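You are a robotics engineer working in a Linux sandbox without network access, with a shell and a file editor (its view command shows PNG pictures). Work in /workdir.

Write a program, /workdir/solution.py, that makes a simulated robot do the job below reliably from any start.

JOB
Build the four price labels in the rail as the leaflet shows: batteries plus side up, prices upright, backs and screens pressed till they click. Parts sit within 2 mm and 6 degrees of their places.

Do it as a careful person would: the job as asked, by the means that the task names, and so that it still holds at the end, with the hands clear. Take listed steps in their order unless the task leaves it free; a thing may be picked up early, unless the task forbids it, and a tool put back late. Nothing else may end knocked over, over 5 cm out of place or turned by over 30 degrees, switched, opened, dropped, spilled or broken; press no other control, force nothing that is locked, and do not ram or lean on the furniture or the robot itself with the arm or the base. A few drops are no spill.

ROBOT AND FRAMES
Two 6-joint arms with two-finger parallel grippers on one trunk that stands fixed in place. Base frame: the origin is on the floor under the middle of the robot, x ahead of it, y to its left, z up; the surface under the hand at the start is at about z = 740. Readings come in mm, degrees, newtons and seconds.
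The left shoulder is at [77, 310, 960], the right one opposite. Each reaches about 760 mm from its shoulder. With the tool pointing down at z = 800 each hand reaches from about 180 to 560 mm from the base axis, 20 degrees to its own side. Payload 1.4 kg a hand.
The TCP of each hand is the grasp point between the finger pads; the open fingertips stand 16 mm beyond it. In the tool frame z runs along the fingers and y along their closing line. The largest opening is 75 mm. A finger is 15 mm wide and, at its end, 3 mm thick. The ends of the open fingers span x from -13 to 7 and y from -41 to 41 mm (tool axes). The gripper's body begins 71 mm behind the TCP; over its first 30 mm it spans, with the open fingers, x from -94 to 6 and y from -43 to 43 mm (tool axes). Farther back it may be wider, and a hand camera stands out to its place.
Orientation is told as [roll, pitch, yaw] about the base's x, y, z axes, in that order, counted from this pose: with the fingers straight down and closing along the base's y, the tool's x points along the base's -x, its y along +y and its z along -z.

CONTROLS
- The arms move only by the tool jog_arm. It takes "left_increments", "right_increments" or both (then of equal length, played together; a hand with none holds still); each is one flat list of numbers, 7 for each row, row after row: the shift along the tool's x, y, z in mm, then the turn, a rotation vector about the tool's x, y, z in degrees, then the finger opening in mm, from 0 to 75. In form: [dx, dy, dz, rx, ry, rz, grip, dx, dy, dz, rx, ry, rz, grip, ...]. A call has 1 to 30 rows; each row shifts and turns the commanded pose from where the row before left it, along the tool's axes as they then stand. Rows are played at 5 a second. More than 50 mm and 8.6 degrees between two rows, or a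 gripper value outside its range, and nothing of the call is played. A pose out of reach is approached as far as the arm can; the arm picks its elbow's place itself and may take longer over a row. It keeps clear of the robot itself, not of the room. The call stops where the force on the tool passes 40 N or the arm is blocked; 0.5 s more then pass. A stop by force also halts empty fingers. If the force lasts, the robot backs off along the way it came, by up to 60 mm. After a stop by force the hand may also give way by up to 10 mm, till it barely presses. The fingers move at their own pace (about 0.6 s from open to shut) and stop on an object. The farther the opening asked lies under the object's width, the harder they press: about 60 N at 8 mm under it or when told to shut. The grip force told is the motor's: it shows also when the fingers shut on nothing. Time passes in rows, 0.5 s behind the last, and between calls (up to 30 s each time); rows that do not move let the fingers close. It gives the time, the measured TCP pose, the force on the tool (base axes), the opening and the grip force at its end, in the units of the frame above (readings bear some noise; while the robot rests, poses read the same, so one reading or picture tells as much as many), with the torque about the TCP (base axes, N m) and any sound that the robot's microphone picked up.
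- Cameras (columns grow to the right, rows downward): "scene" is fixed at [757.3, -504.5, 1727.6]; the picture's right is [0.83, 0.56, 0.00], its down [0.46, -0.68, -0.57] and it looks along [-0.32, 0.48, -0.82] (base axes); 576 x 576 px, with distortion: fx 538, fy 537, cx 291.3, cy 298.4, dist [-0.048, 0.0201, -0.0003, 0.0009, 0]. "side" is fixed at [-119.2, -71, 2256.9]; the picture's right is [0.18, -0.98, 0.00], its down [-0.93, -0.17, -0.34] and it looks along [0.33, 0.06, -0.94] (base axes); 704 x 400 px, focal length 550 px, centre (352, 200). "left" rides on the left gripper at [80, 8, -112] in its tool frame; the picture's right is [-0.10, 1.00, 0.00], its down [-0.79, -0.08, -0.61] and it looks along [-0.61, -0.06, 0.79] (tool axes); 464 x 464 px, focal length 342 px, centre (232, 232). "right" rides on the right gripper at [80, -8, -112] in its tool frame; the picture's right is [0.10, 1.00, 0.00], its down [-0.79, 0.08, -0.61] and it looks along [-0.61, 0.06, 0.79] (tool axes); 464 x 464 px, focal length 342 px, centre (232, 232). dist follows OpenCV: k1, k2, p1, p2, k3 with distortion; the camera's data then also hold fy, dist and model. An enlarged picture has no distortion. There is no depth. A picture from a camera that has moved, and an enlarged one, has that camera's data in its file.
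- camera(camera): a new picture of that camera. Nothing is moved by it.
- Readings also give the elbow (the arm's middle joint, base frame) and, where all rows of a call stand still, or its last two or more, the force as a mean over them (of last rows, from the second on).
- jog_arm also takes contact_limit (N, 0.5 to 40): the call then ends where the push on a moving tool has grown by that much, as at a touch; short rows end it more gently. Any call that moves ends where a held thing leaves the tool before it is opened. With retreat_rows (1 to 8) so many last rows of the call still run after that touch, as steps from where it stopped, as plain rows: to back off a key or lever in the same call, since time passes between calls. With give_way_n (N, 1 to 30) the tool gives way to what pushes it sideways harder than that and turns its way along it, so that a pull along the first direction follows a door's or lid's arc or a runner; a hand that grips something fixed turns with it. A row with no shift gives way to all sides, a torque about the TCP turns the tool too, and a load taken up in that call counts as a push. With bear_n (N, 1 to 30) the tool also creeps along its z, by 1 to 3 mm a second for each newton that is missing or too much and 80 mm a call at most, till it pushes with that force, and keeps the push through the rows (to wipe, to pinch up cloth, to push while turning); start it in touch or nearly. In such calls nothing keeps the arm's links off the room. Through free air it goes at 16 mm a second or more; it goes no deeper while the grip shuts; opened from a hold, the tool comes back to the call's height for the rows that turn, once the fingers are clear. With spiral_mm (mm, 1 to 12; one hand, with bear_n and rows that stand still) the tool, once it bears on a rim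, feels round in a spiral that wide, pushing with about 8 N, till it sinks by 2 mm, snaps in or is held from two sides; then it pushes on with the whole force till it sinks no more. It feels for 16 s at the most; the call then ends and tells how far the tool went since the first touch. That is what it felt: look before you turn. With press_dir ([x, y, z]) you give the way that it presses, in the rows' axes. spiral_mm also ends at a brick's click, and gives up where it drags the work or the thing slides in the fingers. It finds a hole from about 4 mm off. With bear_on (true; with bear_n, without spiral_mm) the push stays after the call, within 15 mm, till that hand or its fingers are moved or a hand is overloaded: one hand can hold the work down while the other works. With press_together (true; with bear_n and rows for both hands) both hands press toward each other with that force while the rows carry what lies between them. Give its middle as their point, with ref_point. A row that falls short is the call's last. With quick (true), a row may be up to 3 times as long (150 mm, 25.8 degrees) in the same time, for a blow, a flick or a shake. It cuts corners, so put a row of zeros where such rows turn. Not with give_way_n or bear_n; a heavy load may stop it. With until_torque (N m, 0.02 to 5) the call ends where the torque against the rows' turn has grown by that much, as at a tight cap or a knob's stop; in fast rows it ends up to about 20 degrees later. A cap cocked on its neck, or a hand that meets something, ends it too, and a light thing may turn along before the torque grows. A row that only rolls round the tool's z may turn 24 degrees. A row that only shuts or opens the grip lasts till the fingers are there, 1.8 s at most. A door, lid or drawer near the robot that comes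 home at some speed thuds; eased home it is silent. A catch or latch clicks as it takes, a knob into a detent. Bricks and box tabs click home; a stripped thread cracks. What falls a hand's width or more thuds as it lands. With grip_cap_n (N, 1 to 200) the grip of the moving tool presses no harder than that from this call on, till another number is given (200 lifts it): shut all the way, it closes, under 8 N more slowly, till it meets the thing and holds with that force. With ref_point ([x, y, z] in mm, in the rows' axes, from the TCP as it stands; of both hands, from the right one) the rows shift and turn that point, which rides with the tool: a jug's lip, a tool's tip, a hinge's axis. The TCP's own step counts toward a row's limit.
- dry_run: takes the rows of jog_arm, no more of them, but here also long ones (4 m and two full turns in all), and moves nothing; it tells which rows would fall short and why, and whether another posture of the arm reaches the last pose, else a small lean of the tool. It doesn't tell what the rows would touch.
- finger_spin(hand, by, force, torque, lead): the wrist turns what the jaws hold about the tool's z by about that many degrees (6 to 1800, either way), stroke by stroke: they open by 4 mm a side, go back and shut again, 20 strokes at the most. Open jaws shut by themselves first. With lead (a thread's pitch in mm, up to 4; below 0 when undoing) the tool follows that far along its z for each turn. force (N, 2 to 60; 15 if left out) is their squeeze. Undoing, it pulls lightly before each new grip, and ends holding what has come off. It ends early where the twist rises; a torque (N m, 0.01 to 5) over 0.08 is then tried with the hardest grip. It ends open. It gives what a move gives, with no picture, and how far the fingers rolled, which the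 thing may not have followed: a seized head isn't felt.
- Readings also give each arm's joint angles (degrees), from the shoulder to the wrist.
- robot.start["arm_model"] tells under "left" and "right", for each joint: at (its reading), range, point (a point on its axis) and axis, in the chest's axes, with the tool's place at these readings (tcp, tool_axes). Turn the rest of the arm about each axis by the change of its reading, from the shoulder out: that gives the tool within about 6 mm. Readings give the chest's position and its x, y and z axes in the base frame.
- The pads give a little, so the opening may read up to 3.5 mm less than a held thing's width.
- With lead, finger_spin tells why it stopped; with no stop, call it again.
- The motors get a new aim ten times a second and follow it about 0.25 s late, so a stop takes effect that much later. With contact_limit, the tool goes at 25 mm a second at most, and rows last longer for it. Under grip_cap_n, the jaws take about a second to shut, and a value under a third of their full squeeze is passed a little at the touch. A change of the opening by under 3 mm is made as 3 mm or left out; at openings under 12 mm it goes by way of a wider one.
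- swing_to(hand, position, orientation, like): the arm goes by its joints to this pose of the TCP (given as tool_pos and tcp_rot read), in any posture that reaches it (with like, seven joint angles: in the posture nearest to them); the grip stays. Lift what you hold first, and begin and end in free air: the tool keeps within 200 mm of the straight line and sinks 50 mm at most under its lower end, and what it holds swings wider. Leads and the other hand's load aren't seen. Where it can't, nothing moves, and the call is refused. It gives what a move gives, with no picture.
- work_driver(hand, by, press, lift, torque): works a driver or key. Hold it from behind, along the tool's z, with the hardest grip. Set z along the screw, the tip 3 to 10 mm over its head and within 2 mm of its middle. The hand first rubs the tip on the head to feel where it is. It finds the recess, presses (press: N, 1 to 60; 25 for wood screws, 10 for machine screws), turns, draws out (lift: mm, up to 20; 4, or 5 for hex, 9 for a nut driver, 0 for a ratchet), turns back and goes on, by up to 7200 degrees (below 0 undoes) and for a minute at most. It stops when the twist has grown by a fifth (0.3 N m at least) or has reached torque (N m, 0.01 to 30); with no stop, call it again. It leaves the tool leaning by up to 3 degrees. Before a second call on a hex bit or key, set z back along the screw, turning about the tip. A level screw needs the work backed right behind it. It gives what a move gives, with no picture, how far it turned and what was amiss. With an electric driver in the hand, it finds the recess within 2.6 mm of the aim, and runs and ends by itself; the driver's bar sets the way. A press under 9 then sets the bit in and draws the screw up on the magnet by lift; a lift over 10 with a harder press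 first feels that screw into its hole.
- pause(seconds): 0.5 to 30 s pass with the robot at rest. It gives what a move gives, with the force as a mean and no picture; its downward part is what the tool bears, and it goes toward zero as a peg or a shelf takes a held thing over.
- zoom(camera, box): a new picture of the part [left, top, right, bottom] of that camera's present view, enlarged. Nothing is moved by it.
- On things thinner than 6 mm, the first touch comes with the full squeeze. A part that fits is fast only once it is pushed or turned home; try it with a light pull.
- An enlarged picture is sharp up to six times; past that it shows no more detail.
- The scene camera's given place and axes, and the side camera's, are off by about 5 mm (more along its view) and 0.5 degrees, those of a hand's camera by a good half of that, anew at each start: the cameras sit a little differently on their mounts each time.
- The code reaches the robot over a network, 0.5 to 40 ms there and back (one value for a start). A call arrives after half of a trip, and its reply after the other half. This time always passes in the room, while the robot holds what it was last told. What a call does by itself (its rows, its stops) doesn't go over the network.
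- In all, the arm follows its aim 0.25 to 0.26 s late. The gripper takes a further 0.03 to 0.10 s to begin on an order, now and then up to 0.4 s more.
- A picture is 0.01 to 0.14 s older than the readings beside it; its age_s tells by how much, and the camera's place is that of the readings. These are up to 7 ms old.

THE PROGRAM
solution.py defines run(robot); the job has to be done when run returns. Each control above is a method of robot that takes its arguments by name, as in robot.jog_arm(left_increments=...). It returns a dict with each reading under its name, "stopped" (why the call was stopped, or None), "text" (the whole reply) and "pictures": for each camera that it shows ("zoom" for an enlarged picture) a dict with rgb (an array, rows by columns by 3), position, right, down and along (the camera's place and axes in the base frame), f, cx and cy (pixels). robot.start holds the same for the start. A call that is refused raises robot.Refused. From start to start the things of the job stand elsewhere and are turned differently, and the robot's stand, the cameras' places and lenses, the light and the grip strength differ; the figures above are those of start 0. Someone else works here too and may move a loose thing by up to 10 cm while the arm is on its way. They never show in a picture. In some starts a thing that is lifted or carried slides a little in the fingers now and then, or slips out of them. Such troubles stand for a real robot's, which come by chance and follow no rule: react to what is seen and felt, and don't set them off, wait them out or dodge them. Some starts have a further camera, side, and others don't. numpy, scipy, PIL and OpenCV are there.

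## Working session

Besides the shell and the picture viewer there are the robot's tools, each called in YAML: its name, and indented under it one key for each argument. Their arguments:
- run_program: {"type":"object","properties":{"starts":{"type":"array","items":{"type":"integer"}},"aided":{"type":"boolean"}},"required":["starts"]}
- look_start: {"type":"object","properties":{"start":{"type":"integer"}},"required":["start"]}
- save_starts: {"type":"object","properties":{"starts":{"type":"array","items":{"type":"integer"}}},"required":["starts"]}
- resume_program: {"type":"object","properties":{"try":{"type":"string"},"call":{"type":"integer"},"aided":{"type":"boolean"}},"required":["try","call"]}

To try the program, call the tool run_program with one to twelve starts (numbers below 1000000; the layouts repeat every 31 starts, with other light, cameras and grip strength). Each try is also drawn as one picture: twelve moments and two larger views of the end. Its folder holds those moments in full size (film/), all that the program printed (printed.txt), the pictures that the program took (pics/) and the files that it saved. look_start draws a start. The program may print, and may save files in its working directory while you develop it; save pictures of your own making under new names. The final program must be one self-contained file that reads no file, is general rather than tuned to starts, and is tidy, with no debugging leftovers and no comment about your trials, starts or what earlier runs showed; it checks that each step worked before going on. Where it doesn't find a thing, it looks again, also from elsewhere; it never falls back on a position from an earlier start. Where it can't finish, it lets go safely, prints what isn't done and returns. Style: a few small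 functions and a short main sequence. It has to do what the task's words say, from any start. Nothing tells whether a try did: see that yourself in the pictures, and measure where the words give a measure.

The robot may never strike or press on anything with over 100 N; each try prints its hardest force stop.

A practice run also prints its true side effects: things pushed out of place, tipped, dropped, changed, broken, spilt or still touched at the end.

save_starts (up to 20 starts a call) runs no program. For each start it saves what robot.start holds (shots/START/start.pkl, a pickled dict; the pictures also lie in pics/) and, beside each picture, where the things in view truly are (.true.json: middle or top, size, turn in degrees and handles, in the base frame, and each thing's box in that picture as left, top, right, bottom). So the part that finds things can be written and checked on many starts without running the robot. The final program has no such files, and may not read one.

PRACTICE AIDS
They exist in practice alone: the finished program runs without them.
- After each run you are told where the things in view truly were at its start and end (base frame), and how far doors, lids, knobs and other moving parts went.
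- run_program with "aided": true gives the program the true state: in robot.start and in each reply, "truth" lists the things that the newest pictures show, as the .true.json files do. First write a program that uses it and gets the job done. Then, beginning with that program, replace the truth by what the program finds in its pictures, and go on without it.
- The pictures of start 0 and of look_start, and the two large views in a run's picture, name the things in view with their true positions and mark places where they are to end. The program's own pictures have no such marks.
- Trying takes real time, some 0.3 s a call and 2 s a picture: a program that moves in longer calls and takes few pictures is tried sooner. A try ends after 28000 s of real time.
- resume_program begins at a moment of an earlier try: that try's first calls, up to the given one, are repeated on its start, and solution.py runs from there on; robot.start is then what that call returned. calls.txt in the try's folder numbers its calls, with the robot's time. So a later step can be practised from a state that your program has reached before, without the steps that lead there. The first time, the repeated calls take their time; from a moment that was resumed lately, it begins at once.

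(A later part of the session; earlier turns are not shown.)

run_program:
  starts: [0,7,2,10,13,20]
  aided: true

```text
start 0: the program ran to its end; ended at 66 s after 107 calls; force stops 0; side effects: none; picture: runs/009_start0/film.png
truly, at the start (base frame, mm): label rail middle [418.0, 57.0, 751.0], turned 87.0 degrees; coin battery middle [527.0, 159.0, 759.0], turned -96.0 degrees; coin battery middle [520.0, 99.0, 759.0], turned -96.0 degrees; coin battery middle [514.0, 39.0, 759.0], turned -96.0 degrees; coin battery middle [508.0, -20.0, 759.0], turned -96.0 degrees; green label back middle [339.0, 515.0, 751.0], turned 3.0 degrees; green label screen middle [590.0, -199.0, 746.0], turned -173.0 degrees; white label back middle [596.0, 484.0, 751.0], turned -120.0 degrees; white label screen middle [331.0, -222.0, 746.0], turned 10.0 degrees; red label back middle [261.0, 327.0, 751.0], turned 90.0 degrees; red label screen middle [197.0, -284.0, 746.0], turned -62.0 degrees; yellow label back middle [498.0, 431.0, 751.0], turned 129.0 degrees; yellow label screen middle [450.0, -437.0, 746.0], turned 150.0 degrees; battery board middle [517.0, 69.0, 748.0], turned -96.0 degrees; leaflet middle [686.0, 74.0, 873.0], turned -91.0 degrees
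truly, at the end (base frame, mm): label rail middle [418.0, 57.0, 751.0], turned 87.0 degrees; coin battery middle [527.0, 159.0, 759.0], turned -96.0 degrees; coin battery middle [520.0, 99.0, 759.0], turned -96.0 degrees; coin battery middle [514.0, 39.0, 759.0], turned -96.0 degrees; coin battery middle [508.0, -20.0, 759.0], turned -96.0 degrees; green label back middle [339.0, 515.0, 751.0], turned 3.0 degrees; green label screen middle [590.0, -199.0, 746.0], turned -173.0 degrees; white label back middle [596.0, 484.0, 751.0], turned -120.0 degrees; white label screen middle [331.0, -222.0, 746.0], turned 10.0 degrees; red label back middle [261.0, 327.0, 751.0], turned 90.0 degrees; red label screen middle [197.0, -284.0, 746.0], turned -62.0 degrees; yellow label back middle [498.0, 431.0, 751.0], turned 129.0 degrees; yellow label screen middle [450.0, -437.0, 746.0], turned 150.0 degrees; end cap middle [393.0, -657.0, 754.0], turned 0.0 degrees; battery board middle [517.0, 69.0, 748.0], turned -96.0 degrees
red label screen it found no way there; nothing moved
red label screen it found no way there; nothing moved

start 7: the program ran to its end; ended at 72 s after 114 calls; force stops 0; side effects: none; picture: runs/009_start7/film.png
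truly, at the start (base frame, mm): label rail middle [420.0, 54.0, 751.0], turned -89.0 degrees; coin battery middle [522.0, 154.0, 759.0], turned -78.0 degrees; coin battery middle [534.0, 96.0, 759.0], turned -78.0 degrees; coin battery middle [546.0, 37.0, 759.0], turned -78.0 degrees; coin battery middle [558.0, -22.0, 759.0], turned -78.0 degrees; green label back middle [495.0, 527.0, 751.0], turned 133.0 degrees; green label screen middle [297.0, -401.0, 746.0], turned -130.0 degrees; white label back middle [309.0, 216.0, 751.0], turned 124.0 degrees; white label screen middle [667.0, -194.0, 746.0], turned -160.0 degrees; red label back middle [210.0, 449.0, 751.0], turned 61.0 degrees; red label screen middle [372.0, -220.0, 746.0], turned 84.0 degrees; yellow label back middle [292.0, 96.0, 751.0], turned 30.0 degrees; yellow label screen middle [264.0, -97.0, 746.0], turned 5.0 degrees; battery board middle [540.0, 66.0, 748.0], turned -78.0 degrees; leaflet middle [714.0, 157.0, 873.0], turned -96.0 degrees
truly, at the end (base frame, mm): label rail middle [420.0, 54.0, 751.0], turned -89.0 degrees; coin battery middle [522.0, 154.0, 759.0], turned -78.0 degrees; coin battery middle [534.0, 96.0, 759.0], turned -78.0 degrees; coin battery middle [546.0, 37.0, 759.0], turned -78.0 degrees; coin battery middle [558.0, -22.0, 759.0], turned -78.0 degrees; green label back middle [495.0, 527.0, 751.0], turned 133.0 degrees; green label screen middle [297.0, -401.0, 746.0], turned -130.0 degrees; white label back middle [309.0, 216.0, 751.0], turned 124.0 degrees; white label screen middle [667.0, -194.0, 746.0], turned -160.0 degrees; red label back middle [210.0, 449.0, 751.0], turned 61.0 degrees; red label screen middle [372.0, -220.0, 746.0], turned 84.0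 degrees; yellow label back middle [292.0, 96.0, 751.0], turned 30.0 degrees; yellow label screen middle [264.0, -97.0, 746.0], turned 5.0 degrees; end cap middle [393.0, -657.0, 754.0], turned 0.0 degrees; battery board middle [540.0, 66.0, 748.0], turned -78.0 degrees
red label back it found no way there; nothing moved

start 2: the program ran to its end; ended at 81 s after 125 calls; force stops 0; side effects: none; picture: runs/009_start2/film.png
truly, at the start (base frame, mm): label rail middle [421.0, 92.0, 751.0], turned -90.0 degrees; coin battery middle [501.0, 118.0, 759.0], turned -84.0 degrees; coin battery middle [507.0, 58.0, 759.0], turned -84.0 degrees; coin battery middle [514.0, -2.0, 759.0], turned -84.0 degrees; coin battery middle [521.0, -61.0, 759.0], turned -84.0 degrees; green label back middle [313.0, 577.0, 751.0], turned 114.0 degrees; green label screen middle [500.0, -184.0, 746.0], turned 24.0 degrees; white label back middle [508.0, 277.0, 751.0], turned -76.0 degrees; white label screen middle [307.0, -87.0, 746.0], turned 108.0 degrees; red label back middle [281.0, 224.0, 751.0], turned -127.0 degrees; red label screen middle [364.0, -340.0, 746.0], turned 56.0 degrees; yellow label back middle [440.0, 441.0, 751.0], turned 16.0 degrees; yellow label screen middle [326.0, -223.0, 746.0], turned 130.0 degrees; battery board middle [511.0, 28.0, 748.0], turned -84.0 degrees; leaflet middle [698.0, 90.0, 873.0], turned -81.0 degrees
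truly, at the end (base frame, mm): label rail middle [421.0, 92.0, 751.0], turned -90.0 degrees; coin battery middle [501.0, 118.0, 759.0], turned -84.0 degrees; coin battery middle [507.0, 58.0, 759.0], turned -84.0 degrees; coin battery middle [514.0, -2.0, 759.0], turned -84.0 degrees; coin battery middle [521.0, -61.0, 759.0], turned -84.0 degrees; green label back middle [313.0, 577.0, 751.0], turned 114.0 degrees; green label screen middle [500.0, -184.0, 746.0], turned 24.0 degrees; white label back middle [508.0, 277.0, 751.0], turned -76.0 degrees; white label screen middle [307.0, -87.0, 746.0], turned 108.0 degrees; red label back middle [281.0, 224.0, 751.0], turned -127.0 degrees; red label screen middle [364.0, -340.0, 746.0], turned 56.0 degrees; yellow label back middle [440.0, 441.0, 751.0], turned 16.0 degrees; yellow label screen middle [326.0, -223.0, 746.0], turned 130.0 degrees; end cap middle [393.0, -607.0, 754.0], turned 0.0 degrees; battery board middle [511.0, 28.0, 748.0], turned -84.0 degrees

start 10: the program ran to its end; ended at 75 s after 121 calls; force stops 0; side effects: none; picture: runs/009_start10/film.png
truly, at the start (base frame, mm): label rail middle [345.0, -68.0, 751.0], turned -68.0 degrees; coin battery middle [504.0, 7.0, 759.0], turned -90.0 degrees; coin battery middle [504.0, -53.0, 759.0], turned -90.0 degrees; coin battery middle [504.0, -113.0, 759.0], turned -90.0 degrees; coin battery middle [504.0, -173.0, 759.0], turned -90.0 degrees; green label back middle [612.0, 310.0, 751.0], turned -97.0 degrees; green label screen middle [280.0, -518.0, 746.0], turned -66.0 degrees; white label back middle [464.0, 217.0, 751.0], turned -14.0 degrees; white label screen middle [422.0, -359.0, 746.0], turned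 -103.0 degrees; red label back middle [396.0, 327.0, 751.0], turned -5.0 degrees; red label screen middle [330.0, -323.0, 746.0], turned 122.0 degrees; yellow label back middle [354.0, 185.0, 751.0], turned 5.0 degrees; yellow label screen middle [553.0, -344.0, 746.0], turned 101.0 degrees; battery board middle [504.0, -83.0, 748.0], turned -90.0 degrees; leaflet middle [647.0, -14.0, 873.0], turned -90.0 degrees
truly, at the end (base frame, mm): label rail middle [345.0, -68.0, 751.0], turned -68.0 degrees; coin battery middle [504.0, 7.0, 759.0], turned -90.0 degrees; coin battery middle [504.0, -53.0, 759.0], turned -90.0 degrees; coin battery middle [504.0, -113.0, 759.0], turned -90.0 degrees; coin battery middle [504.0, -173.0, 759.0], turned -90.0 degrees; green label back middle [612.0, 310.0, 751.0], turned -97.0 degrees; green label screen middle [280.0, -518.0, 746.0], turned -66.0 degrees; white label back middle [464.0, 217.0, 751.0], turned -14.0 degrees; white label screen middle [422.0, -359.0, 746.0], turned -103.0 degrees; red label back middle [396.0, 327.0, 751.0], turned -5.0 degrees; red label screen middle [330.0, -323.0, 746.0], turned 122.0 degrees; yellow label back middle [354.0, 185.0, 751.0], turned 5.0 degrees; yellow label screen middle [570.0, -431.0, 746.0], turned 102.0 degrees; battery board middle [504.0, -83.0, 748.0], turned -90.0 degrees; end cap middle [393.0, -757.0, 754.0], turned 0.0 degrees

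start 13: the program ran to its end; ended at 73 s after 114 calls; force stops 0; side effects: none; picture: runs/009_start13/film.png
truly, at the start (base frame, mm): label rail middle [415.0, 41.0, 751.0], turned -92.0 degrees; coin battery middle [511.0, 165.0, 759.0], turned -89.0 degrees; coin battery middle [513.0, 105.0, 759.0], turned -89.0 degrees; coin battery middle [514.0, 45.0, 759.0], turned -89.0 degrees; coin battery middle [515.0, -15.0, 759.0], turned -89.0 degrees; green label back middle [424.0, 330.0, 751.0], turned 10.0 degrees; green label screen middle [643.0, -287.0, 746.0], turned -71.0 degrees; white label back middle [247.0, 74.0, 751.0], turned -129.0 degrees; white label screen middle [517.0, -182.0, 746.0], turned -107.0 degrees; red label back middle [504.0, 463.0, 751.0], turned 140.0 degrees; red label screen middle [244.0, -229.0, 746.0], turned 135.0 degrees; yellow label back middle [219.0, 298.0, 751.0], turned -169.0 degrees; yellow label screen middle [502.0, -427.0, 746.0], turned 74.0 degrees; battery board middle [513.0, 75.0, 748.0], turned -89.0 degrees; leaflet middle [698.0, 64.0, 873.0], turned -86.0 degrees
truly, at the end (base frame, mm): label rail middle [415.0, 41.0, 751.0], turned -92.0 degrees; coin battery middle [511.0, 165.0, 759.0], turned -89.0 degrees; coin battery middle [513.0, 105.0, 759.0], turned -89.0 degrees; coin battery middle [514.0, 45.0, 759.0], turned -89.0 degrees; coin battery middle [515.0, -15.0, 759.0], turned -89.0 degrees; green label back middle [424.0, 330.0, 751.0], turned 10.0 degrees; green label screen middle [643.0, -287.0, 746.0], turned -71.0 degrees; white label back middle [247.0, 74.0, 751.0], turned -129.0 degrees; white label screen middle [517.0, -182.0, 746.0], turned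 -107.0 degrees; red label back middle [504.0, 463.0, 751.0], turned 140.0 degrees; red label screen middle [244.0, -229.0, 746.0], turned 135.0 degrees; yellow label back middle [219.0, 298.0, 751.0], turned -169.0 degrees; yellow label screen middle [502.0, -427.0, 746.0], turned 74.0 degrees; end cap middle [393.0, -657.0, 754.0], turned 0.0 degrees; battery board middle [513.0, 75.0, 748.0], turned -89.0 degrees
yellow label back it found no way there; nothing moved

start 20: the program ran to its end; ended at 73 s after 117 calls; force stops 0; side effects: none; picture: runs/009_start20/film.png
truly, at the start (base frame, mm): label rail middle [428.0, 73.0, 751.0], turned -92.0 degrees; coin battery middle [518.0, 79.0, 759.0], turned -92.0 degrees; coin battery middle [516.0, 19.0, 759.0], turned -92.0 degrees; coin battery middle [514.0, -41.0, 759.0], turned -92.0 degrees; coin battery middle [512.0, -101.0, 759.0], turned -92.0 degrees; green label back middle [267.0, 142.0, 751.0], turned -110.0 degrees; green label screen middle [254.0, -163.0, 746.0], turned -161.0 degrees; white label back middle [294.0, 365.0, 751.0], turned -175.0 degrees; white label screen middle [313.0, -246.0, 746.0], turned 19.0 degrees; red label back middle [655.0, 355.0, 751.0], turned -61.0 degrees; red label screen middle [527.0, -356.0, 746.0], turned 14.0 degrees; yellow label back middle [395.0, 370.0, 751.0], turned 117.0 degrees; yellow label screen middle [511.0, -266.0, 746.0], turned -30.0 degrees; battery board middle [515.0, -11.0, 748.0], turned -92.0 degrees; leaflet middle [732.0, 17.0, 873.0], turned -75.0 degrees
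truly, at the end (base frame, mm): label rail middle [428.0, 73.0, 751.0], turned -92.0 degrees; coin battery middle [518.0, 79.0, 759.0], turned -92.0 degrees; coin battery middle [516.0, 19.0, 759.0], turned -92.0 degrees; coin battery middle [514.0, -41.0, 759.0], turned -92.0 degrees; coin battery middle [512.0, -101.0, 759.0], turned -92.0 degrees; green label back middle [267.0, 142.0, 751.0], turned -110.0 degrees; green label screen middle [254.0, -163.0, 746.0], turned -161.0 degrees; white label back middle [294.0, 365.0, 751.0], turned -175.0 degrees; white label screen middle [313.0, -246.0, 746.0], turned 19.0 degrees; red label back middle [655.0, 355.0, 751.0], turned -61.0 degrees; red label screen middle [527.0, -356.0, 746.0], turned 14.0 degrees; yellow label back middle [395.0, 370.0, 751.0], turned 117.0 degrees; yellow label screen middle [511.0, -266.0, 746.0], turned -30.0 degrees
```

```bash
cd /workdir; ls; ls dev tmp runs; cat dev/kin.py; cat dev/rig.py
```

```text
dev
pics
runs
shots
solution.py
start0
tmp
dev:
__pycache__
ba.py
geo.py
kin.py
rig.py
vis.py
viz.py

runs:
003_start0
004_start0
005_start0
006_start0
007_start0
008_start0
009_start0
009_start10
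009_start13
009_start2
009_start20
009_start7

tmp:
an1.py
fit1.py
fit2.py
lay.png
lay.py
lay2.py
m.png
m2.png
mont.py
railba.pkl
railfits.pkl
sc0.png
sc12.png
sc18.png
sc6.png
import numpy as np
from scipy.spatial.transform import Rotation as Rot
DOWN=np.diag([-1.,1,-1])
SIDE={'left':1,'right':-1}
UPPER,FORE,BEND,WRIST,HAND,OFFSET=264.0,252.24,np.radians(13.76),74.0,166.3,44.0
def pose(R=np.eye(3),p=(0,0,0)):
    T=np.eye(4);T[:3,:3]=R;T[:3,3]=p;return T
def rot(axis,a): return Rot.from_euler(axis,a).as_matrix()
def inv(T): return pose(T[:3,:3].T,-T[:3,:3].T@T[:3,3])
def from_rpy(p,rpy): return pose(Rot.from_euler('xyz',rpy,degrees=True).as_matrix()@DOWN,p)
def to_rpy(T): return Rot.from_matrix(T[:3,:3]@DOWN).as_euler('xyz',degrees=True)
def frames(hand,q):
    """q: azimuth, shoulder, elbow, wrist pitch, wrist roll, spin (rad)"""
    T1=pose(rot('z',q[0]),(60,300*SIDE[hand],960))
    T2=T1@pose(rot('y',q[1]),(20,0,0))
    T3=T2@pose(rot('y',q[2]),(0,0,UPPER))
    T4=T3@pose(rot('y',q[3]),(-60,0,245))
    T5=T4@pose(rot('x',q[4]),(0,0,WRIST))
    T6=T5@pose(rot('z',q[5]))
    return [T1,T2,T3,T4,T5,T6,T6@pose(p=(OFFSET,0,HAND))]
def fk(hand,q): return frames(hand,q)[-1]
def jac(hand,q):
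    F=frames(hand,q);p=F[-1][:3,3]
    A=[T[:3,k] for T,k in zip(F,(2,1,1,1,0,2))]
    return np.array([np.r_[np.cross(a,p-T[:3,3]),a] for a,T in zip(A,F)]).T
def ik(hand,T):
    w=(T@[-OFFSET,0,-HAND,1])[:3]-(60,300*SIDE[hand],960)
    az=np.arctan2(w[1],w[0])
    pitch,roll,spin=Rot.from_matrix(rot('z',-az)@T[:3,:3]).as_euler('YXZ')
    pitch%=2*np.pi
    r=np.hypot(w[0],w[1])-20-WRIST*np.sin(pitch);z=w[2]-WRIST*np.cos(pitch)
    c=(r*r+z*z-UPPER**2-FORE**2)/(2*UPPER*FORE)
    if abs(c)>1: return None
    e=np.arccos(c)
    sh=np.arctan2(r,z)-np.arctan2(FORE*np.sin(e),UPPER+FORE*np.cos(e))
    return np.array([az,sh,e+BEND,pitch-sh-e-BEND,roll,spin])
def q_read(hand,j):
    s=SIDE[hand]
    return np.radians([-s*j[0],j[1],j[3],j[4],-s*(j[5]-90),-s*j[6]])
def q_to_read(hand,q):
    s=SIDE[hand];q=np.degrees(q)
    return [-s*q[0],q[1],0,q[2],q[3],90-s*q[4],-s*q[5]]
import numpy as np,pickle
from kin import *
np.set_printoptions(precision=2,suppress=True,linewidth=200)
LOG=[]
def campose(p): return pose(Rot.from_matrix(np.c_[p['right'],p['down'],p['along']]).as_matrix(),p['position'])
class Arm:
    def __init__(s,robot,hand):
        s.r=robot;s.h=hand;s.grip=75;s.note(robot.start,'start',False);s.cmd=s.T.copy()
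    def note(s,r,tag='',log=True):
        s.last=r;s.T=from_rpy(r[s.h+'_tool_pos'],r[s.h+'_tcp_rot']);s.q=ik(s.h,s.T)
        if s.q is None: s.q=q_read(s.h,r[s.h+'_joint angles'])
        s.F=np.r_[r[s.h+'_contact_force'],r[s.h+'_wrist_torque']]
        if log: LOG.append(dict(kind='move',tag=tag,hand=s.h,T=s.T,cmd=s.cmd.copy(),r={k:v for k,v in r.items() if k!='pictures'}))
        if r['stopped']: print('STOPPED',r['stopped'])
    def swing(s,T,tag='swing'):
        r=s.r.swing_to(hand=s.h,position=list(T[:3,3]),orientation=list(to_rpy(T)),like=q_to_read(s.h,ik(s.h,T)))
        s.cmd=T.copy();s.note(r,tag)
    def play(s,Ts,tag='',**kw):
        rows=[]
        for T in Ts:
            d=inv(s.cmd)@T
            rows+=[*d[:3,3],*Rot.from_matrix(d[:3,:3]).as_rotvec(degrees=True),s.grip]
            s.cmd=T.copy()
        r=s.r.jog_arm(**{s.h+'_increments':[float(x) for x in rows]},**kw);s.note(r,tag);return r
    def line(s,T,step=30,rest=1,tag='line',**kw):
        d=inv(s.cmd)@T;v=Rot.from_matrix(d[:3,:3]).as_rotvec()
        n=int(max(1,np.ceil(np.linalg.norm(d[:3,3])/step),np.ceil(np.degrees(np.linalg.norm(v))/8)))
        Ts=[s.cmd@pose(Rot.from_rotvec(v*k/n).as_matrix(),d[:3,3]*k/n) for k in range(1,n+1)]+[T]*rest
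        for i in range(0,len(Ts),30): r=s.play(Ts[i:i+30],tag,**kw)
        return r
    def fingers(s,g,**kw):
        s.grip=g;return s.play([s.cmd]*3,'grip',**kw)
    def pic(s,box=None,tag='',cam=None):
        cam=cam or s.h
        r=s.r.camera(camera=cam) if box is None else s.r.zoom(camera=cam,box=[int(b) for b in box])
        p=list(r['pictures'].values())[0]
        LOG.append(dict(kind='pic',tag=tag,hand=s.h,cam=cam,T=s.T,q=s.q,pic=p,truth=r.get('truth'),grip=s.grip,gap=s.last[s.h+'_finger_gap']))
        return p
def save(): pickle.dump(LOG,open('log.pkl','wb'))
def top(x,y,z,yaw,tilt=0): return pose(rot('z',np.radians(yaw))@rot('y',np.radians(-tilt))@DOWN,(x,y,z))
AMP=np.radians([0.9,2.0,-1.6,-1.6,1.5,1.4])
def settle(A,T,n=6,k=1.0,tag='settle'):
    q0=ik(A.h,T);Ts=[]
    for i in range(n):
        Ts+=[fk(A.h,q0+k*AMP*(1-0.7*i/(n-1))*(-1)**i)]*2
    A.play(Ts+[T],tag=tag)
def shift(T,x=0,y=0,z=0):
    T=T.copy();T[:3,3]+=(x,y,z);return T
def show(A,tag=''):
    r=A.last
    print(tag,'t',r['time'],'p',A.T[:3,3],to_rpy(A.T),'cmd-p',A.cmd[:3,3]-A.T[:3,3],'F',A.F,'gap',r[A.h+'_finger_gap'],r[A.h+'_finger_force'],[l for l in r['text'].split('\n') if not l.startswith(('time','left','right','chest'))])
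LIM=np.radians([[-140,-85,20,-84,-84,-112],[140,110,168,84,84,112]])
def ok(hand,T):
    q=ik(hand,T);return q is not None and (q>LIM[0]).all() and (q<LIM[1]).all()
def things(robot):
    return {t['name']+(str(i) if 'coin' in t['name'] else ''):t for i,t in enumerate(robot.start['truth'])}
```

```bash
cd /workdir; cat dev/vis.py; cat dev/geo.py; cat dev/ba.py; cat dev/viz.py; cat solution.py
```

```text
import numpy as np,cv2
from itertools import product
from scipy.spatial import ConvexHull
from kin import *
def apply(T,X): return X@T[:3,:3].T+T[:3,3]
def unit(v): return v/np.linalg.norm(v,axis=-1,keepdims=True)
def twist(v): return pose(Rot.from_rotvec(v[3:]).as_matrix(),v[:3])
def untwist(T): return np.r_[T[:3,3],Rot.from_matrix(T[:3,:3]).as_rotvec()]
def block(x,y,z): return np.array(list(product(x,y,z)),float)
def span(a): return (-a/2,a/2)
class Shape:
    """convex solids (points, rounding) -> edge samples"""
    def __init__(s,solids,step=2.0,counts=None):
        s.planes=[];rows=[];s.counts=[]
        for k,(pts,r) in enumerate(solids):
            H=ConvexHull(pts);N=H.equations[:,:3]
            s.planes.append(np.unique(H.equations.round(6),axis=0))
            E=[]
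            for i,j in product(range(len(N)),range(3)):
                m=H.neighbors[i,j]
                if m>i and N[i]@N[m]<0.94:
                    a,b=np.sort(np.delete(H.simplices[i],j));E.append((a,b,i,m))
            for a,b,i,m in sorted(E):
                L=np.linalg.norm(pts[b]-pts[a]);n=max(1,int((L-2*r)/step))
                if counts is not None: n=counts[len(s.counts)]
                s.counts.append(n)
                t=(pts[b]-pts[a])/L
                core=-r*(N[i]+N[m])/(1+N[i]@N[m])
                for u in r+(np.arange(n)+0.5)/n*(L-2*r): rows.append(np.r_[pts[a]+t*u+core,t,N[i],N[m],r,k])
        A=np.array(rows);s.P,s.t,s.n1,s.n2,s.r,s.k=A[:,:3],A[:,3:6],A[:,6:9],A[:,9:12],A[:,12:13],A[:,13].astype(int)
    def hides(s,X,eye,margin=-0.15,own=-1):
        out=np.zeros(len(X),bool)
        for k,E in enumerate(s.planes):
            d=X@E[:,:3].T+E[:,3]-margin;rate=(eye-X)@E[:,:3].T
            with np.errstate(all='ignore'): t=-d/rate
            out|=(np.where(rate<0,t,0).max(1).clip(0)<np.where(rate>=0,t,1).min(1).clip(None,1))&(own!=k)
        return out
    def outline(s,eye):
        v=unit(eye-s.P);f1=(v*s.n1).sum(1);f2=(v*s.n2).sum(1)
        mid=unit(s.n1+s.n2);rim=unit(np.cross(s.t,v));rim*=np.sign((rim*mid).sum(1,keepdims=True))
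        X=s.P+s.r*np.where((f1*f2<0)[:,None],rim,mid)
        return X,(np.maximum(f1,f2)>0.02)&~s.hides(X,eye,own=s.k)
class View:
    def __init__(s,p,T=None):
        s.rgb=p['rgb'];s.f=p['f'];s.c=np.array([p['cx'],p['cy']])-0.5
        s.T=pose(Rot.from_matrix(np.c_[p['right'],p['down'],p['along']]).as_matrix(),p['position']) if T is None else T
        s.g=cv2.GaussianBlur(np.sqrt(s.rgb.astype(np.float32)/255),(0,0),0.8)
    def px(s,X):
        Y=apply(inv(s.T),X);return Y[...,:2]/np.maximum(Y[...,2:],1)*s.f+s.c
    def inside(s,u,m=2): return ((u>m)&(u<np.array(s.rgb.shape[1::-1])-1-m)).all(-1)
def sample(img,u):
    u=u.astype(np.float32);return cv2.remap(img,u[...,0],u[...,1],cv2.INTER_LINEAR,borderMode=cv2.BORDER_REPLICATE)
def seen(view,shape,T,others=()):
    X,ok=shape.outline(apply(inv(T),view.T[:3,3]));W=apply(T,X)
    ok&=view.inside(view.px(W))
    for sh,To,m in others: ok[ok]&=~sh.hides(apply(inv(To),W[ok]),apply(inv(To),view.T[:3,3]),m)
    return X,ok
def match(view,W,t,reach):
    """nearest strong edge across each sample: pixel, normal, offset, strength"""
    u=view.px(W);d=unit(view.px(W+0.1*t)-u);n=d@[[0,1],[-1,0]]
    m=int(np.ceil(2*reach))+2;k=np.arange(-m,m+1.)
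    prof=sum(sample(view.g,(u+a*d)[:,None]+k[:,None]*n[:,None]) for a in (-3,-1.5,0,1.5,3))/5
    g=np.linalg.norm(prof[:,2:]-prof[:,:-2],axis=2)
    a,b,c=g[:,:-2],g[:,1:-1],g[:,2:];k=k[2:-2]
    val=(b>=a)*(b>c)*b/(b+0.04)*np.exp(-0.5*(k/reach)**2)
    i=np.arange(len(u)),val.argmax(1)
    off=k[i[1]]+0.5*(a[i]-c[i])/np.minimum(a[i]-2*b[i]+c[i],-1e-6)*(val[i]>0)
    return u,n,off,(val[i]>0)*b[i]**2/(b[i]**2+0.03**2)
def refine(view,shape,T,sigma,others=(),reach=(3,2,1.4,1,0.7,0.5,0.5),centre=(0,0,0)):
    C=pose(p=centre);T0=T@C;x=np.zeros(6);P=np.diag(1/np.square(sigma))
    scale=view.f/np.linalg.norm(T0[:3,3]-view.T[:3,3])
    for r in reach:
        X,ok=seen(view,shape,T,others)
        if ok.sum()<8: return T,0,0
        W=apply(T,X[ok]);px=max(1.3,r*scale)
        u,n,off,w=match(view,W,shape.t[ok]@T[:3,:3].T,px)
        L=X[ok]-centre
        J=np.stack([((view.px(apply(T0@twist(x+e),L))-u)*n).sum(1)/1e-3 for e in np.eye(6)*1e-3],1)
        dx=np.zeros(6)
        for _ in range(4):
            k=w/(1+((off-J@dx)/(0.6*px))**2)**2/(1.5*px)**2
            dx=np.linalg.solve(J.T*k@J+P,J.T@(k*off)-P@x)
        x+=dx;T=T0@twist(x)@inv(C)
    good=w*np.exp(-0.5*((off-J@dx)/(0.6*px))**2)
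    return T,good.mean(),good.sum()
def search(view,shape,T,reach,turn,others=(),step=1.0,keep=6):
    X,ok=seen(view,shape,T,others);X,t=X[ok],shape.t[ok]
    if len(X)<8: return []
    i=np.linspace(0,len(X)-1,min(len(X),400)).astype(int);X,t=X[i],t[i]
    W=apply(T,X);u=view.px(W);d=unit(view.px(W+0.1*t@T[:3,:3].T)-u)
    blur=max(0.7,0.6*step*view.f/np.linalg.norm(W.mean(0)-view.T[:3,3]))
    gx,gy=cv2.Sobel(view.g,-1,1,0)/4,cv2.Sobel(view.g,-1,0,1)/4
    e=np.stack([(gx*gx-gy*gy).sum(2),2*(gx*gy).sum(2)],-1);e/=(gx*gx+gy*gy).sum(2,keepdims=True)+0.04**2
    e=cv2.GaussianBlur(e,(0,0),blur);want=-np.c_[d[:,0]**2-d[:,1]**2,2*d[:,0]*d[:,1]]
    g=np.arange(-reach,reach+step/2,step);S=block(g,g,[0]);found=[]
    for a in np.radians(turn):
        Ta=T@pose(rot('z',a));Y=apply(inv(view.T)@Ta,X)[None].astype(np.float32)+(S@(view.T[:3,:3].T@Ta[:3,:3]).T)[:,None].astype(np.float32)
        sc=(sample(e,Y[...,:2]/np.maximum(Y[...,2:],1)*view.f+view.c)*want).sum(2).mean(1).reshape(len(g),-1).astype(np.float32)
        peak=np.flatnonzero(sc==cv2.dilate(sc,np.ones((3,3))))
        found+=[(sc.flat[k],Ta@pose(p=S[k])) for k in peak]
    return [T for _,T in sorted(found,key=lambda c:-c[0])[:keep]]
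def draw(view,shape,T,others=(),k=2,col=(255,0,255),im=None):
    if im is None: im=cv2.resize(view.rgb,None,fx=k,fy=k,interpolation=cv2.INTER_CUBIC)
    X,ok=seen(view,shape,T,others)
    for u in view.px(apply(T,X[ok])): cv2.circle(im,tuple(((u+0.5)*k*16-8).round().astype(int)),10,col,-1,cv2.LINE_AA,4)
    return im
def hand_shape(gap):
    S=[(block((-94,6),(-75,75),(-100,-66)),0)]
    for s in (1,-1):
        f=np.r_[block((-6,7),(0,3),[16]),block((-50,7),(0,32),[-50])];f[:,1]=s*(f[:,1]+gap/2);S.append((f,0))
    return Shape(S,step=50)
from vis import *
LEN=dict(green=64,white=88,red=52,yellow=76);AT=dict(green=-150,white=-46,red=52,yellow=144)
RAIL=dict(base_h=8,plate_l=392,plate_w=56,plate_h=16,clear=0.5,h1=2.8,lead=2,h2=6,lip=3.3,h3=5.4,wall=3,r1=1.2,r2=1.0)
def rail_solids(g):
    S=[(block(span(400),span(80),(0,g['base_h'])),g['r1']),(block(span(g['plate_l']),span(g['plate_w']),(g['base_h']-2,g['plate_h'])),g['r2'])]
    prof=np.array([(0,0),(0,g['h1']),(g['lead'],g['h2']),(g['lip'],g['h3']),(g['wall'],0)])+(g['clear'],g['plate_h'])
    for c in LEN:
        for s in (1,-1):
            S.append((np.array([(AT[c]+x,s*(22+d),z) for x in span(LEN[c]+7) for d,z in prof]),0))
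            S.append((np.array([(AT[c]+s*(LEN[c]/2+d),y,z) for y in span(46) for d,z in prof]),0))
    return S
from geo import *
def groups(files,tags=None):
    import pickle
    G=[]
    for f in files:
        prev=None
        for e in pickle.load(open(f,'rb')):
            if e['kind']!='pic': prev=None;continue
            if tags and e['tag'] not in tags: continue
            if prev is None: G.append([]);prev=1
            G[-1].append(e)
    return G
def bundle(build,g,free,data,reaches,step=2.0,sig=0.6):
    """data: list of dict(views, T, others)"""
    g=dict(g)
    for r in reaches:
        sh=Shape(build(g),step);alt=[]
        for k in free:
            a=Shape(build({**g,k:g[k]+1e-3}),step,sh.counts);assert a.P.shape==sh.P.shape,k;alt.append(a)
        n=len(free)+6*len(data);rows=[];offs=[];ws=[];pxs=[]
        for i,d in enumerate(data):
            T=d['T']
            for v in d['views']:
                X,ok=seen(v,sh,T,d['others'])
                if ok.sum()<5: continue
                eye=apply(inv(T),v.T[:3,3]);W=apply(T,X[ok])
                px=max(1.3,r*v.f/np.median(np.linalg.norm(W-v.T[:3,3],axis=1)))
                u,nn,off,w=match(v,W,sh.t[ok]@T[:3,:3].T,px)
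                J=np.zeros((len(u),n))
                for j,a in enumerate(alt):
                    a.hides=lambda X,*p,**k: np.zeros(len(X),bool)
                    J[:,j]=np.clip(((v.px(apply(T,a.outline(eye)[0][ok]))-u)*nn).sum(1)/1e-3,-30,30)
                for j,e in enumerate(np.eye(6)*1e-4): J[:,len(free)+6*i+j]=((v.px(apply(T@twist(e),X[ok]))-u)*nn).sum(1)/1e-4
                rows.append(J);offs.append(off);ws.append(w*(v.f/342)**0.5);pxs.append(np.full(len(u),px))
        J=np.vstack(rows);off=np.concatenate(offs);w=np.concatenate(ws);px=np.concatenate(pxs);dx=np.zeros(n)
        P=np.diag(np.r_[np.full(len(free),20.),np.tile([.1,.1,.1,1e3,1e3,1e3],len(data))])
        for _ in range(4):
            k=w/(1+((off-J@dx)/(sig*px))**2)**2
            dx=np.linalg.solve(J.T*k@J+P,J.T@(k*off))
        for j,k in enumerate(free): g[k]+=dx[j]
        for i,d in enumerate(data): d['T']=d['T']@twist(dx[len(free)+6*i:][:6])
        print(r,'%.3f'%(w*np.exp(-0.5*((off-J@dx)/0.8)**2)).mean(),{k:round(float(g[k]),2) for k in free})
    return g
import numpy as np,cv2,json
from PIL import Image
from kin import *
def loadpic(f):
    p=json.load(open(f[:-4]+'.json'));p['rgb']=np.array(Image.open(f).convert('RGB'));return p
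def campose(p): return pose(Rot.from_matrix(np.c_[p['right'],p['down'],p['along']]).as_matrix(),p['position'])
def proj(p,X):
    return np.stack([X[...,0]/X[...,2]*p['f']+p['cx'],X[...,1]/X[...,2]*p['f']+p['cy']],-1)
def rectify(p,T,xr,yr,z,s):
    x,y=np.meshgrid(np.arange(xr[0],xr[1],1/s),np.arange(yr[1],yr[0],-1/s))
    X=np.stack([x,y,x*0+z],-1)@T[:3,:3].T+T[:3,3]
    u=proj(p,X).astype(np.float32)-0.5
    return cv2.remap(p['rgb'],u[...,0],u[...,1],cv2.INTER_CUBIC)
import sys; sys.path.insert(0,'/workdir/dev')
from rig import *
def run(robot):
    A={h:Arm(robot,h) for h in ('left','right')}
    tr=things(robot)
    try:
        for h,s in SIDE.items():
            a=A[h];a.swing(top(330,s*380,960,0));a.line(a.cmd,rest=1);a.pic(tag='home')
            for g in (40,0,75):
                a.fingers(g);a.pic([120,120,340,340],tag='fing')
        A['left'].pic(cam='scene',tag='scene')
        for h,s in SIDE.items():
            a=A[h];jobs=[]
            for n,t in tr.items():
                x,y,z=t['centre']
                if ('back' in n and h=='left') or ('screen' in n and h=='right'):
                    c=[top(x,y,z+50,t['yaw']+d,tilt) for tilt in (0,20) for d in (0,180,90,-90)]
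                    jobs+=[(n,T) for T in c if ok(h,T)][:2]
                if 'coin' in n and y*s>0:
                    c=[top(x,y,z+50,-s*d,tilt) for tilt in (10,20,30) for d in (70,50)]
                    jobs+=[(n,T) for T in c if ok(h,T)][:1]
                if 'rail' in n:
                    yaw=t['yaw']+(0 if np.sin(np.radians(t['yaw']))*s<0 else 180)
                    for d,dz in ((-150,40),(-50,50),(-100,130)):
                        T=top(x+d*np.cos(np.radians(yaw)),y+d*np.sin(np.radians(yaw)),z+dz,yaw)
                        if ok(h,T): jobs.append((n,T))
            for n,T in jobs:
                try:
                    a.swing(shift(T,z=30) if ok(h,shift(T,z=30)) else T);a.line(T,rest=2)
                except robot.Refused as e: print(n,e);continue
                a.pic(tag=n);a.pic([115,45,345,275],tag=n);LOG[-1]['thing']=LOG[-2]['thing']=tr[n]
            a.swing(top(330,s*380,960,0))
    finally: save()
```

```bash
cd /workdir; cat tmp/fit2.py; cat tmp/lay2.py; cat tmp/mont.py; cat > tmp/ls9.py <<'E'
import pickle,sys
for s in (0,7,2,10,13,20):
    L=pickle.load(open(f'runs/009_start{s}/log.pkl','rb'))
    print(s,[ (i,e['hand'][0],e['tag']) for i,e in enumerate(L) if e['kind']=='pic' and e['pic']['f']>500])
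E
python tmp/ls9.py
```

```text
import sys;sys.path.insert(0,'/workdir/dev')
from ba import *
import pickle
from PIL import Image
np.set_printoptions(precision=2,suppress=True,linewidth=200)
G=groups(['runs/005_start0/log.pkl'],['rail'])[:13]+groups(['runs/007_start0/log.pkl'])
g=dict(RAIL,plate_w=58,base_h=8)
rail=Shape(rail_solids(g));T0=pose(rot('z',np.radians(87)),(418,57,740))
data=[]
for i,grp in enumerate(G):
    e=grp[0];V=[View(x['pic']) for x in grp];oth=[(hand_shape(e['gap']),e['T'],5)]
    c=apply(inv(T0),e['T'][:3,3])*[1,0,0]+[0,0,16]
    if i==13: T=data[1]['T'];T=refine(V[1],rail,T,[2,2,2,.002,.002,.002],oth,centre=c)[0]
    else:
        R=[refine(V[0],rail,T,[8,8,8,.07,.07,.07],oth,centre=c) for T in search(V[0],rail,T0,10,[-2,0,2],oth,step=1,keep=8)]
        T=max(R,key=lambda r:r[1])[0]
    data.append(dict(views=V,T=T,others=oth,e=e))
g=bundle(rail_solids,g,list(g),data,[1.2,1,1,.8,.8,.6,.6,.5,.4,.4,.3,.3,.25,.25])
rail=Shape(rail_solids(g),1.0)
for d in data:
    e=d['e'];E=inv(e['T'])@T0@inv(d['T'])@e['T'];print(e['hand'],E[:3,3],np.degrees(untwist(E)[3:]))
pickle.dump((g,[d['T'] for d in data]),open('tmp/railba.pkl','wb'))
ims=[draw(v,rail,d['T'],d['others'],k=1.4) for d in data[13:] for v in d['views'][-4:]]
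ims=[ims[i] for i in (0,1,2,3,4,5)]
Image.fromarray(np.vstack([np.hstack(ims[:3]),np.hstack(ims[3:])])).save('tmp/m.png')
import json,pickle,glob,sys
import numpy as np
from PIL import Image, ImageDraw
def things(i):
    d={}
    for f in glob.glob(f'shots/{i}/pics/*.true.json'):
        for t in json.load(open(f))['things']:
            d[(t['name'],tuple(t['centre']))]=t
    return list(d.values())
if __name__=='__main__':
  S=0.33
  W=Image.new('RGB',(int(1400*S)*4,int(900*S)*8),'white')
  D=ImageDraw.Draw(W)
  for i in range(32):
    s=pickle.load(open(f'shots/{i}/start.pkl','rb'))
    T=things(i)
    ox=(i%4)*int(1400*S);oy=(i//4)*int(900*S)
    P=lambda x,y:(ox+(700-y)*S,oy+(880-x)*S)
    D.rectangle([ox,oy,ox+1400*S,oy+900*S],outline='black')
    D.text((ox+3,oy+3),str(i),fill='black')
    for sy in (300,-300):
        x,y=P(60,sy);D.ellipse([x-4,y-4,x+4,y+4],fill='blue')
        D.arc([x-580*S,y-580*S,x+580*S,y+580*S],230,310,fill='lightblue')
    r=[t for t in T if t['name']=='label rail'][0]
    lf=[t for t in T if t['name']=='leaflet']
    print(i,len(T),list(s['pictures'])[3:],'rail',r['centre'],r['yaw'],'leaf',[(l['centre'],l['yaw']) for l in lf],s['pictures']['scene']['position'],s['pictures']['scene']['f'],[t['name'] for t in T if t['tilt']], {t['name'] for t in T if 'label' not in t['name'] and 'battery' not in t['name'] and 'leaflet'!=t['name']})
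    for t in T:
        c=np.array(t['centre'][:2]);a=np.radians(t['yaw']);u=np.array([np.cos(a),np.sin(a)]);v=np.array([-u[1],u[0]])
        pts=[P(*(c+u*t['size'][0]/2*p+v*t['size'][1]/2*q)) for p,q in((1,1),(1,-1),(-1,-1),(-1,1))]
        col=t['name'].split()[0]; col={'green':'green','red':'red','yellow':'orange','white':'gray'}.get(col,'black')
        D.polygon(pts,outline=col,fill=col if 'back' in t['name'] else None)
        if 'screen' in t['name'] or 'rail' in t['name']: D.line([P(*c),P(*(c+v*45))],fill=col)
  W.save('tmp/lay.png')
import sys
from PIL import Image, ImageDraw
def mont(files,out,cols,scale=1.0):
    ims=[Image.open(f).convert('RGB') for f in files]
    if scale!=1: ims=[i.resize((int(i.width*scale),int(i.height*scale)),Image.LANCZOS) for i in ims]
    w=max(i.width for i in ims);h=max(i.height for i in ims)
    rows=(len(ims)+cols-1)//cols
    W=Image.new('RGB',(w*cols,h*rows))
    for j,im in enumerate(ims):
        W.paste(im,(w*(j%cols),h*(j//cols)))
        ImageDraw.Draw(W).text((w*(j%cols)+3,h*(j//cols)+3),files[j].split('/')[-1],fill=(255,255,0))
    W.save(out)
if __name__=='__main__':
    mont(sys.argv[4:],sys.argv[1],int(sys.argv[2]),float(sys.argv[3]))
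0 [(4, 'l', 'fing'), (6, 'l', 'fing'), (8, 'l', 'fing'), (13, 'r', 'fing'), (15, 'r', 'fing'), (17, 'r', 'fing'), (18, 'l', 'scene'), (22, 'l', 'label rail'), (26, 'l', 'label rail'), (30, 'l', 'label rail'), (34, 'l', 'coin battery1'), (38, 'l', 'coin battery2'), (42, 'l', 'coin battery3'), (46, 'l', 'green label back'), (50, 'l', 'green label back'), (54, 'l', 'red label back'), (58, 'l', 'red label back'), (62, 'l', 'yellow label back'), (66, 'l', 'yellow label back'), (71, 'r', 'label rail'), (75, 'r', 'label rail'), (79, 'r', 'label rail'), (83, 'r', 'coin battery4'), (87, 'r', 'green label screen'), (91, 'r', 'white label screen'), (95, 'r', 'white label screen'), (99, 'r', 'yellow label screen'), (103, 'r', 'yellow label screen')]
7 [(4, 'l', 'fing'), (6, 'l', 'fing'), (8, 'l', 'fing'), (13, 'r', 'fing'), (15, 'r', 'fing'), (17, 'r', 'fing'), (22, 'l', 'label rail'), (26, 'l', 'label rail'), (30, 'l', 'label rail'), (34, 'l', 'coin battery1'), (38, 'l', 'coin battery2'), (42, 'l', 'coin battery3'), (46, 'l', 'green label back'), (50, 'l', 'green label back'), (54, 'l', 'white label back'), (58, 'l', 'white label back'), (62, 'l', 'red label back'), (66, 'l', 'yellow label back'), (70, 'l', 'yellow label back'), (75, 'r', 'label rail'), (79, 'r', 'label rail'), (83, 'r', 'label rail'), (87, 'r', 'coin battery4'), (91, 'r', 'green label screen'), (95, 'r', 'green label screen'), (99, 'r', 'red label screen'), (103, 'r', 'red label screen'), (107, 'r', 'yellow label screen'), (111, 'r', 'yellow label screen')]
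2 [(4, 'l', 'fing'), (6, 'l', 'fing'), (8, 'l', 'fing'), (13, 'r', 'fing'), (15, 'r', 'fing'), (17, 'r', 'fing'), (18, 'l', 'scene'), (22, 'l', 'label rail'), (26, 'l', 'label rail'), (30, 'l', 'label rail'), (34, 'l', 'coin battery1'), (38, 'l', 'coin battery2'), (42, 'l', 'green label back'), (46, 'l', 'green label back'), (50, 'l', 'white label back'), (54, 'l', 'white label back'), (58, 'l', 'red label back'), (62, 'l', 'red label back'), (66, 'l', 'yellow label back'), (70, 'l', 'yellow label back'), (75, 'r', 'label rail'), (79, 'r', 'label rail'), (83, 'r', 'label rail'), (87, 'r', 'coin battery3'), (91, 'r', 'coin battery4'), (95, 'r', 'green label screen'), (99, 'r', 'green label screen'), (103, 'r', 'white label screen'), (107, 'r', 'white label screen'), (111, 'r', 'red label screen'), (115, 'r', 'red label screen'), (119, 'r', 'yellow label screen'), (123, 'r', 'yellow label screen')]
10 [(4, 'l', 'fing'), (6, 'l', 'fing'), (8, 'l', 'fing'), (13, 'r', 'fing'), (15, 'r', 'fing'), (17, 'r', 'fing'), (18, 'l', 'scene'), (22, 'l', 'label rail'), (26, 'l', 'label rail'), (30, 'l', 'label rail'), (34, 'l', 'coin battery1'), (38, 'l', 'green label back'), (42, 'l', 'white label back'), (46, 'l', 'white label back'), (50, 'l', 'red label back'), (54, 'l', 'red label back'), (58, 'l', 'yellow label back'), (62, 'l', 'yellow label back'), (67, 'r', 'label rail'), (71, 'r', 'label rail'), (75, 'r', 'label rail'), (79, 'r', 'coin battery2'), (83, 'r', 'coin battery3'), (87, 'r', 'coin battery4'), (91, 'r', 'green label screen'), (95, 'r', 'green label screen'), (99, 'r', 'white label screen'), (103, 'r', 'white label screen'), (107, 'r', 'red label screen'), (111, 'r', 'red label screen'), (115, 'r', 'yellow label screen'), (119, 'r', 'yellow label screen')]
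13 [(4, 'l', 'fing'), (6, 'l', 'fing'), (8, 'l', 'fing'), (13, 'r', 'fing'), (15, 'r', 'fing'), (17, 'r', 'fing'), (18, 'l', 'scene'), (22, 'l', 'label rail'), (26, 'l', 'label rail'), (30, 'l', 'label rail'), (34, 'l', 'coin battery1'), (38, 'l', 'coin battery2'), (42, 'l', 'coin battery3'), (46, 'l', 'green label back'), (50, 'l', 'green label back'), (54, 'l', 'white label back'), (58, 'l', 'white label back'), (62, 'l', 'red label back'), (66, 'l', 'red label back'), (70, 'l', 'yellow label back'), (75, 'r', 'label rail'), (79, 'r', 'label rail'), (83, 'r', 'label rail'), (87, 'r', 'coin battery4'), (91, 'r', 'white label screen'), (95, 'r', 'white label screen'), (99, 'r', 'red label screen'), (103, 'r', 'red label screen'), (107, 'r', 'yellow label screen'), (111, 'r', 'yellow label screen')]
20 [(4, 'l', 'fing'), (6, 'l', 'fing'), (8, 'l', 'fing'), (13, 'r', 'fing'), (15, 'r', 'fing'), (17, 'r', 'fing'), (18, 'l', 'scene'), (22, 'l', 'label rail'), (26, 'l', 'label rail'), (30, 'l', 'label rail'), (34, 'l', 'coin battery1'), (38, 'l', 'coin battery2'), (42, 'l', 'green label back'), (46, 'l', 'green label back'), (50, 'l', 'white label back'), (54, 'l', 'white label back'), (58, 'l', 'yellow label back'), (62, 'l', 'yellow label back'), (67, 'r', 'label rail'), (71, 'r', 'label rail'), (75, 'r', 'label rail'), (79, 'r', 'coin battery3'), (83, 'r', 'coin battery4'), (87, 'r', 'green label screen'), (91, 'r', 'green label screen'), (95, 'r', 'white label screen'), (99, 'r', 'white label screen'), (103, 'r', 'red label screen'), (107, 'r', 'red label screen'), (111, 'r', 'yellow label screen'), (115, 'r', 'yellow label screen')]
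```

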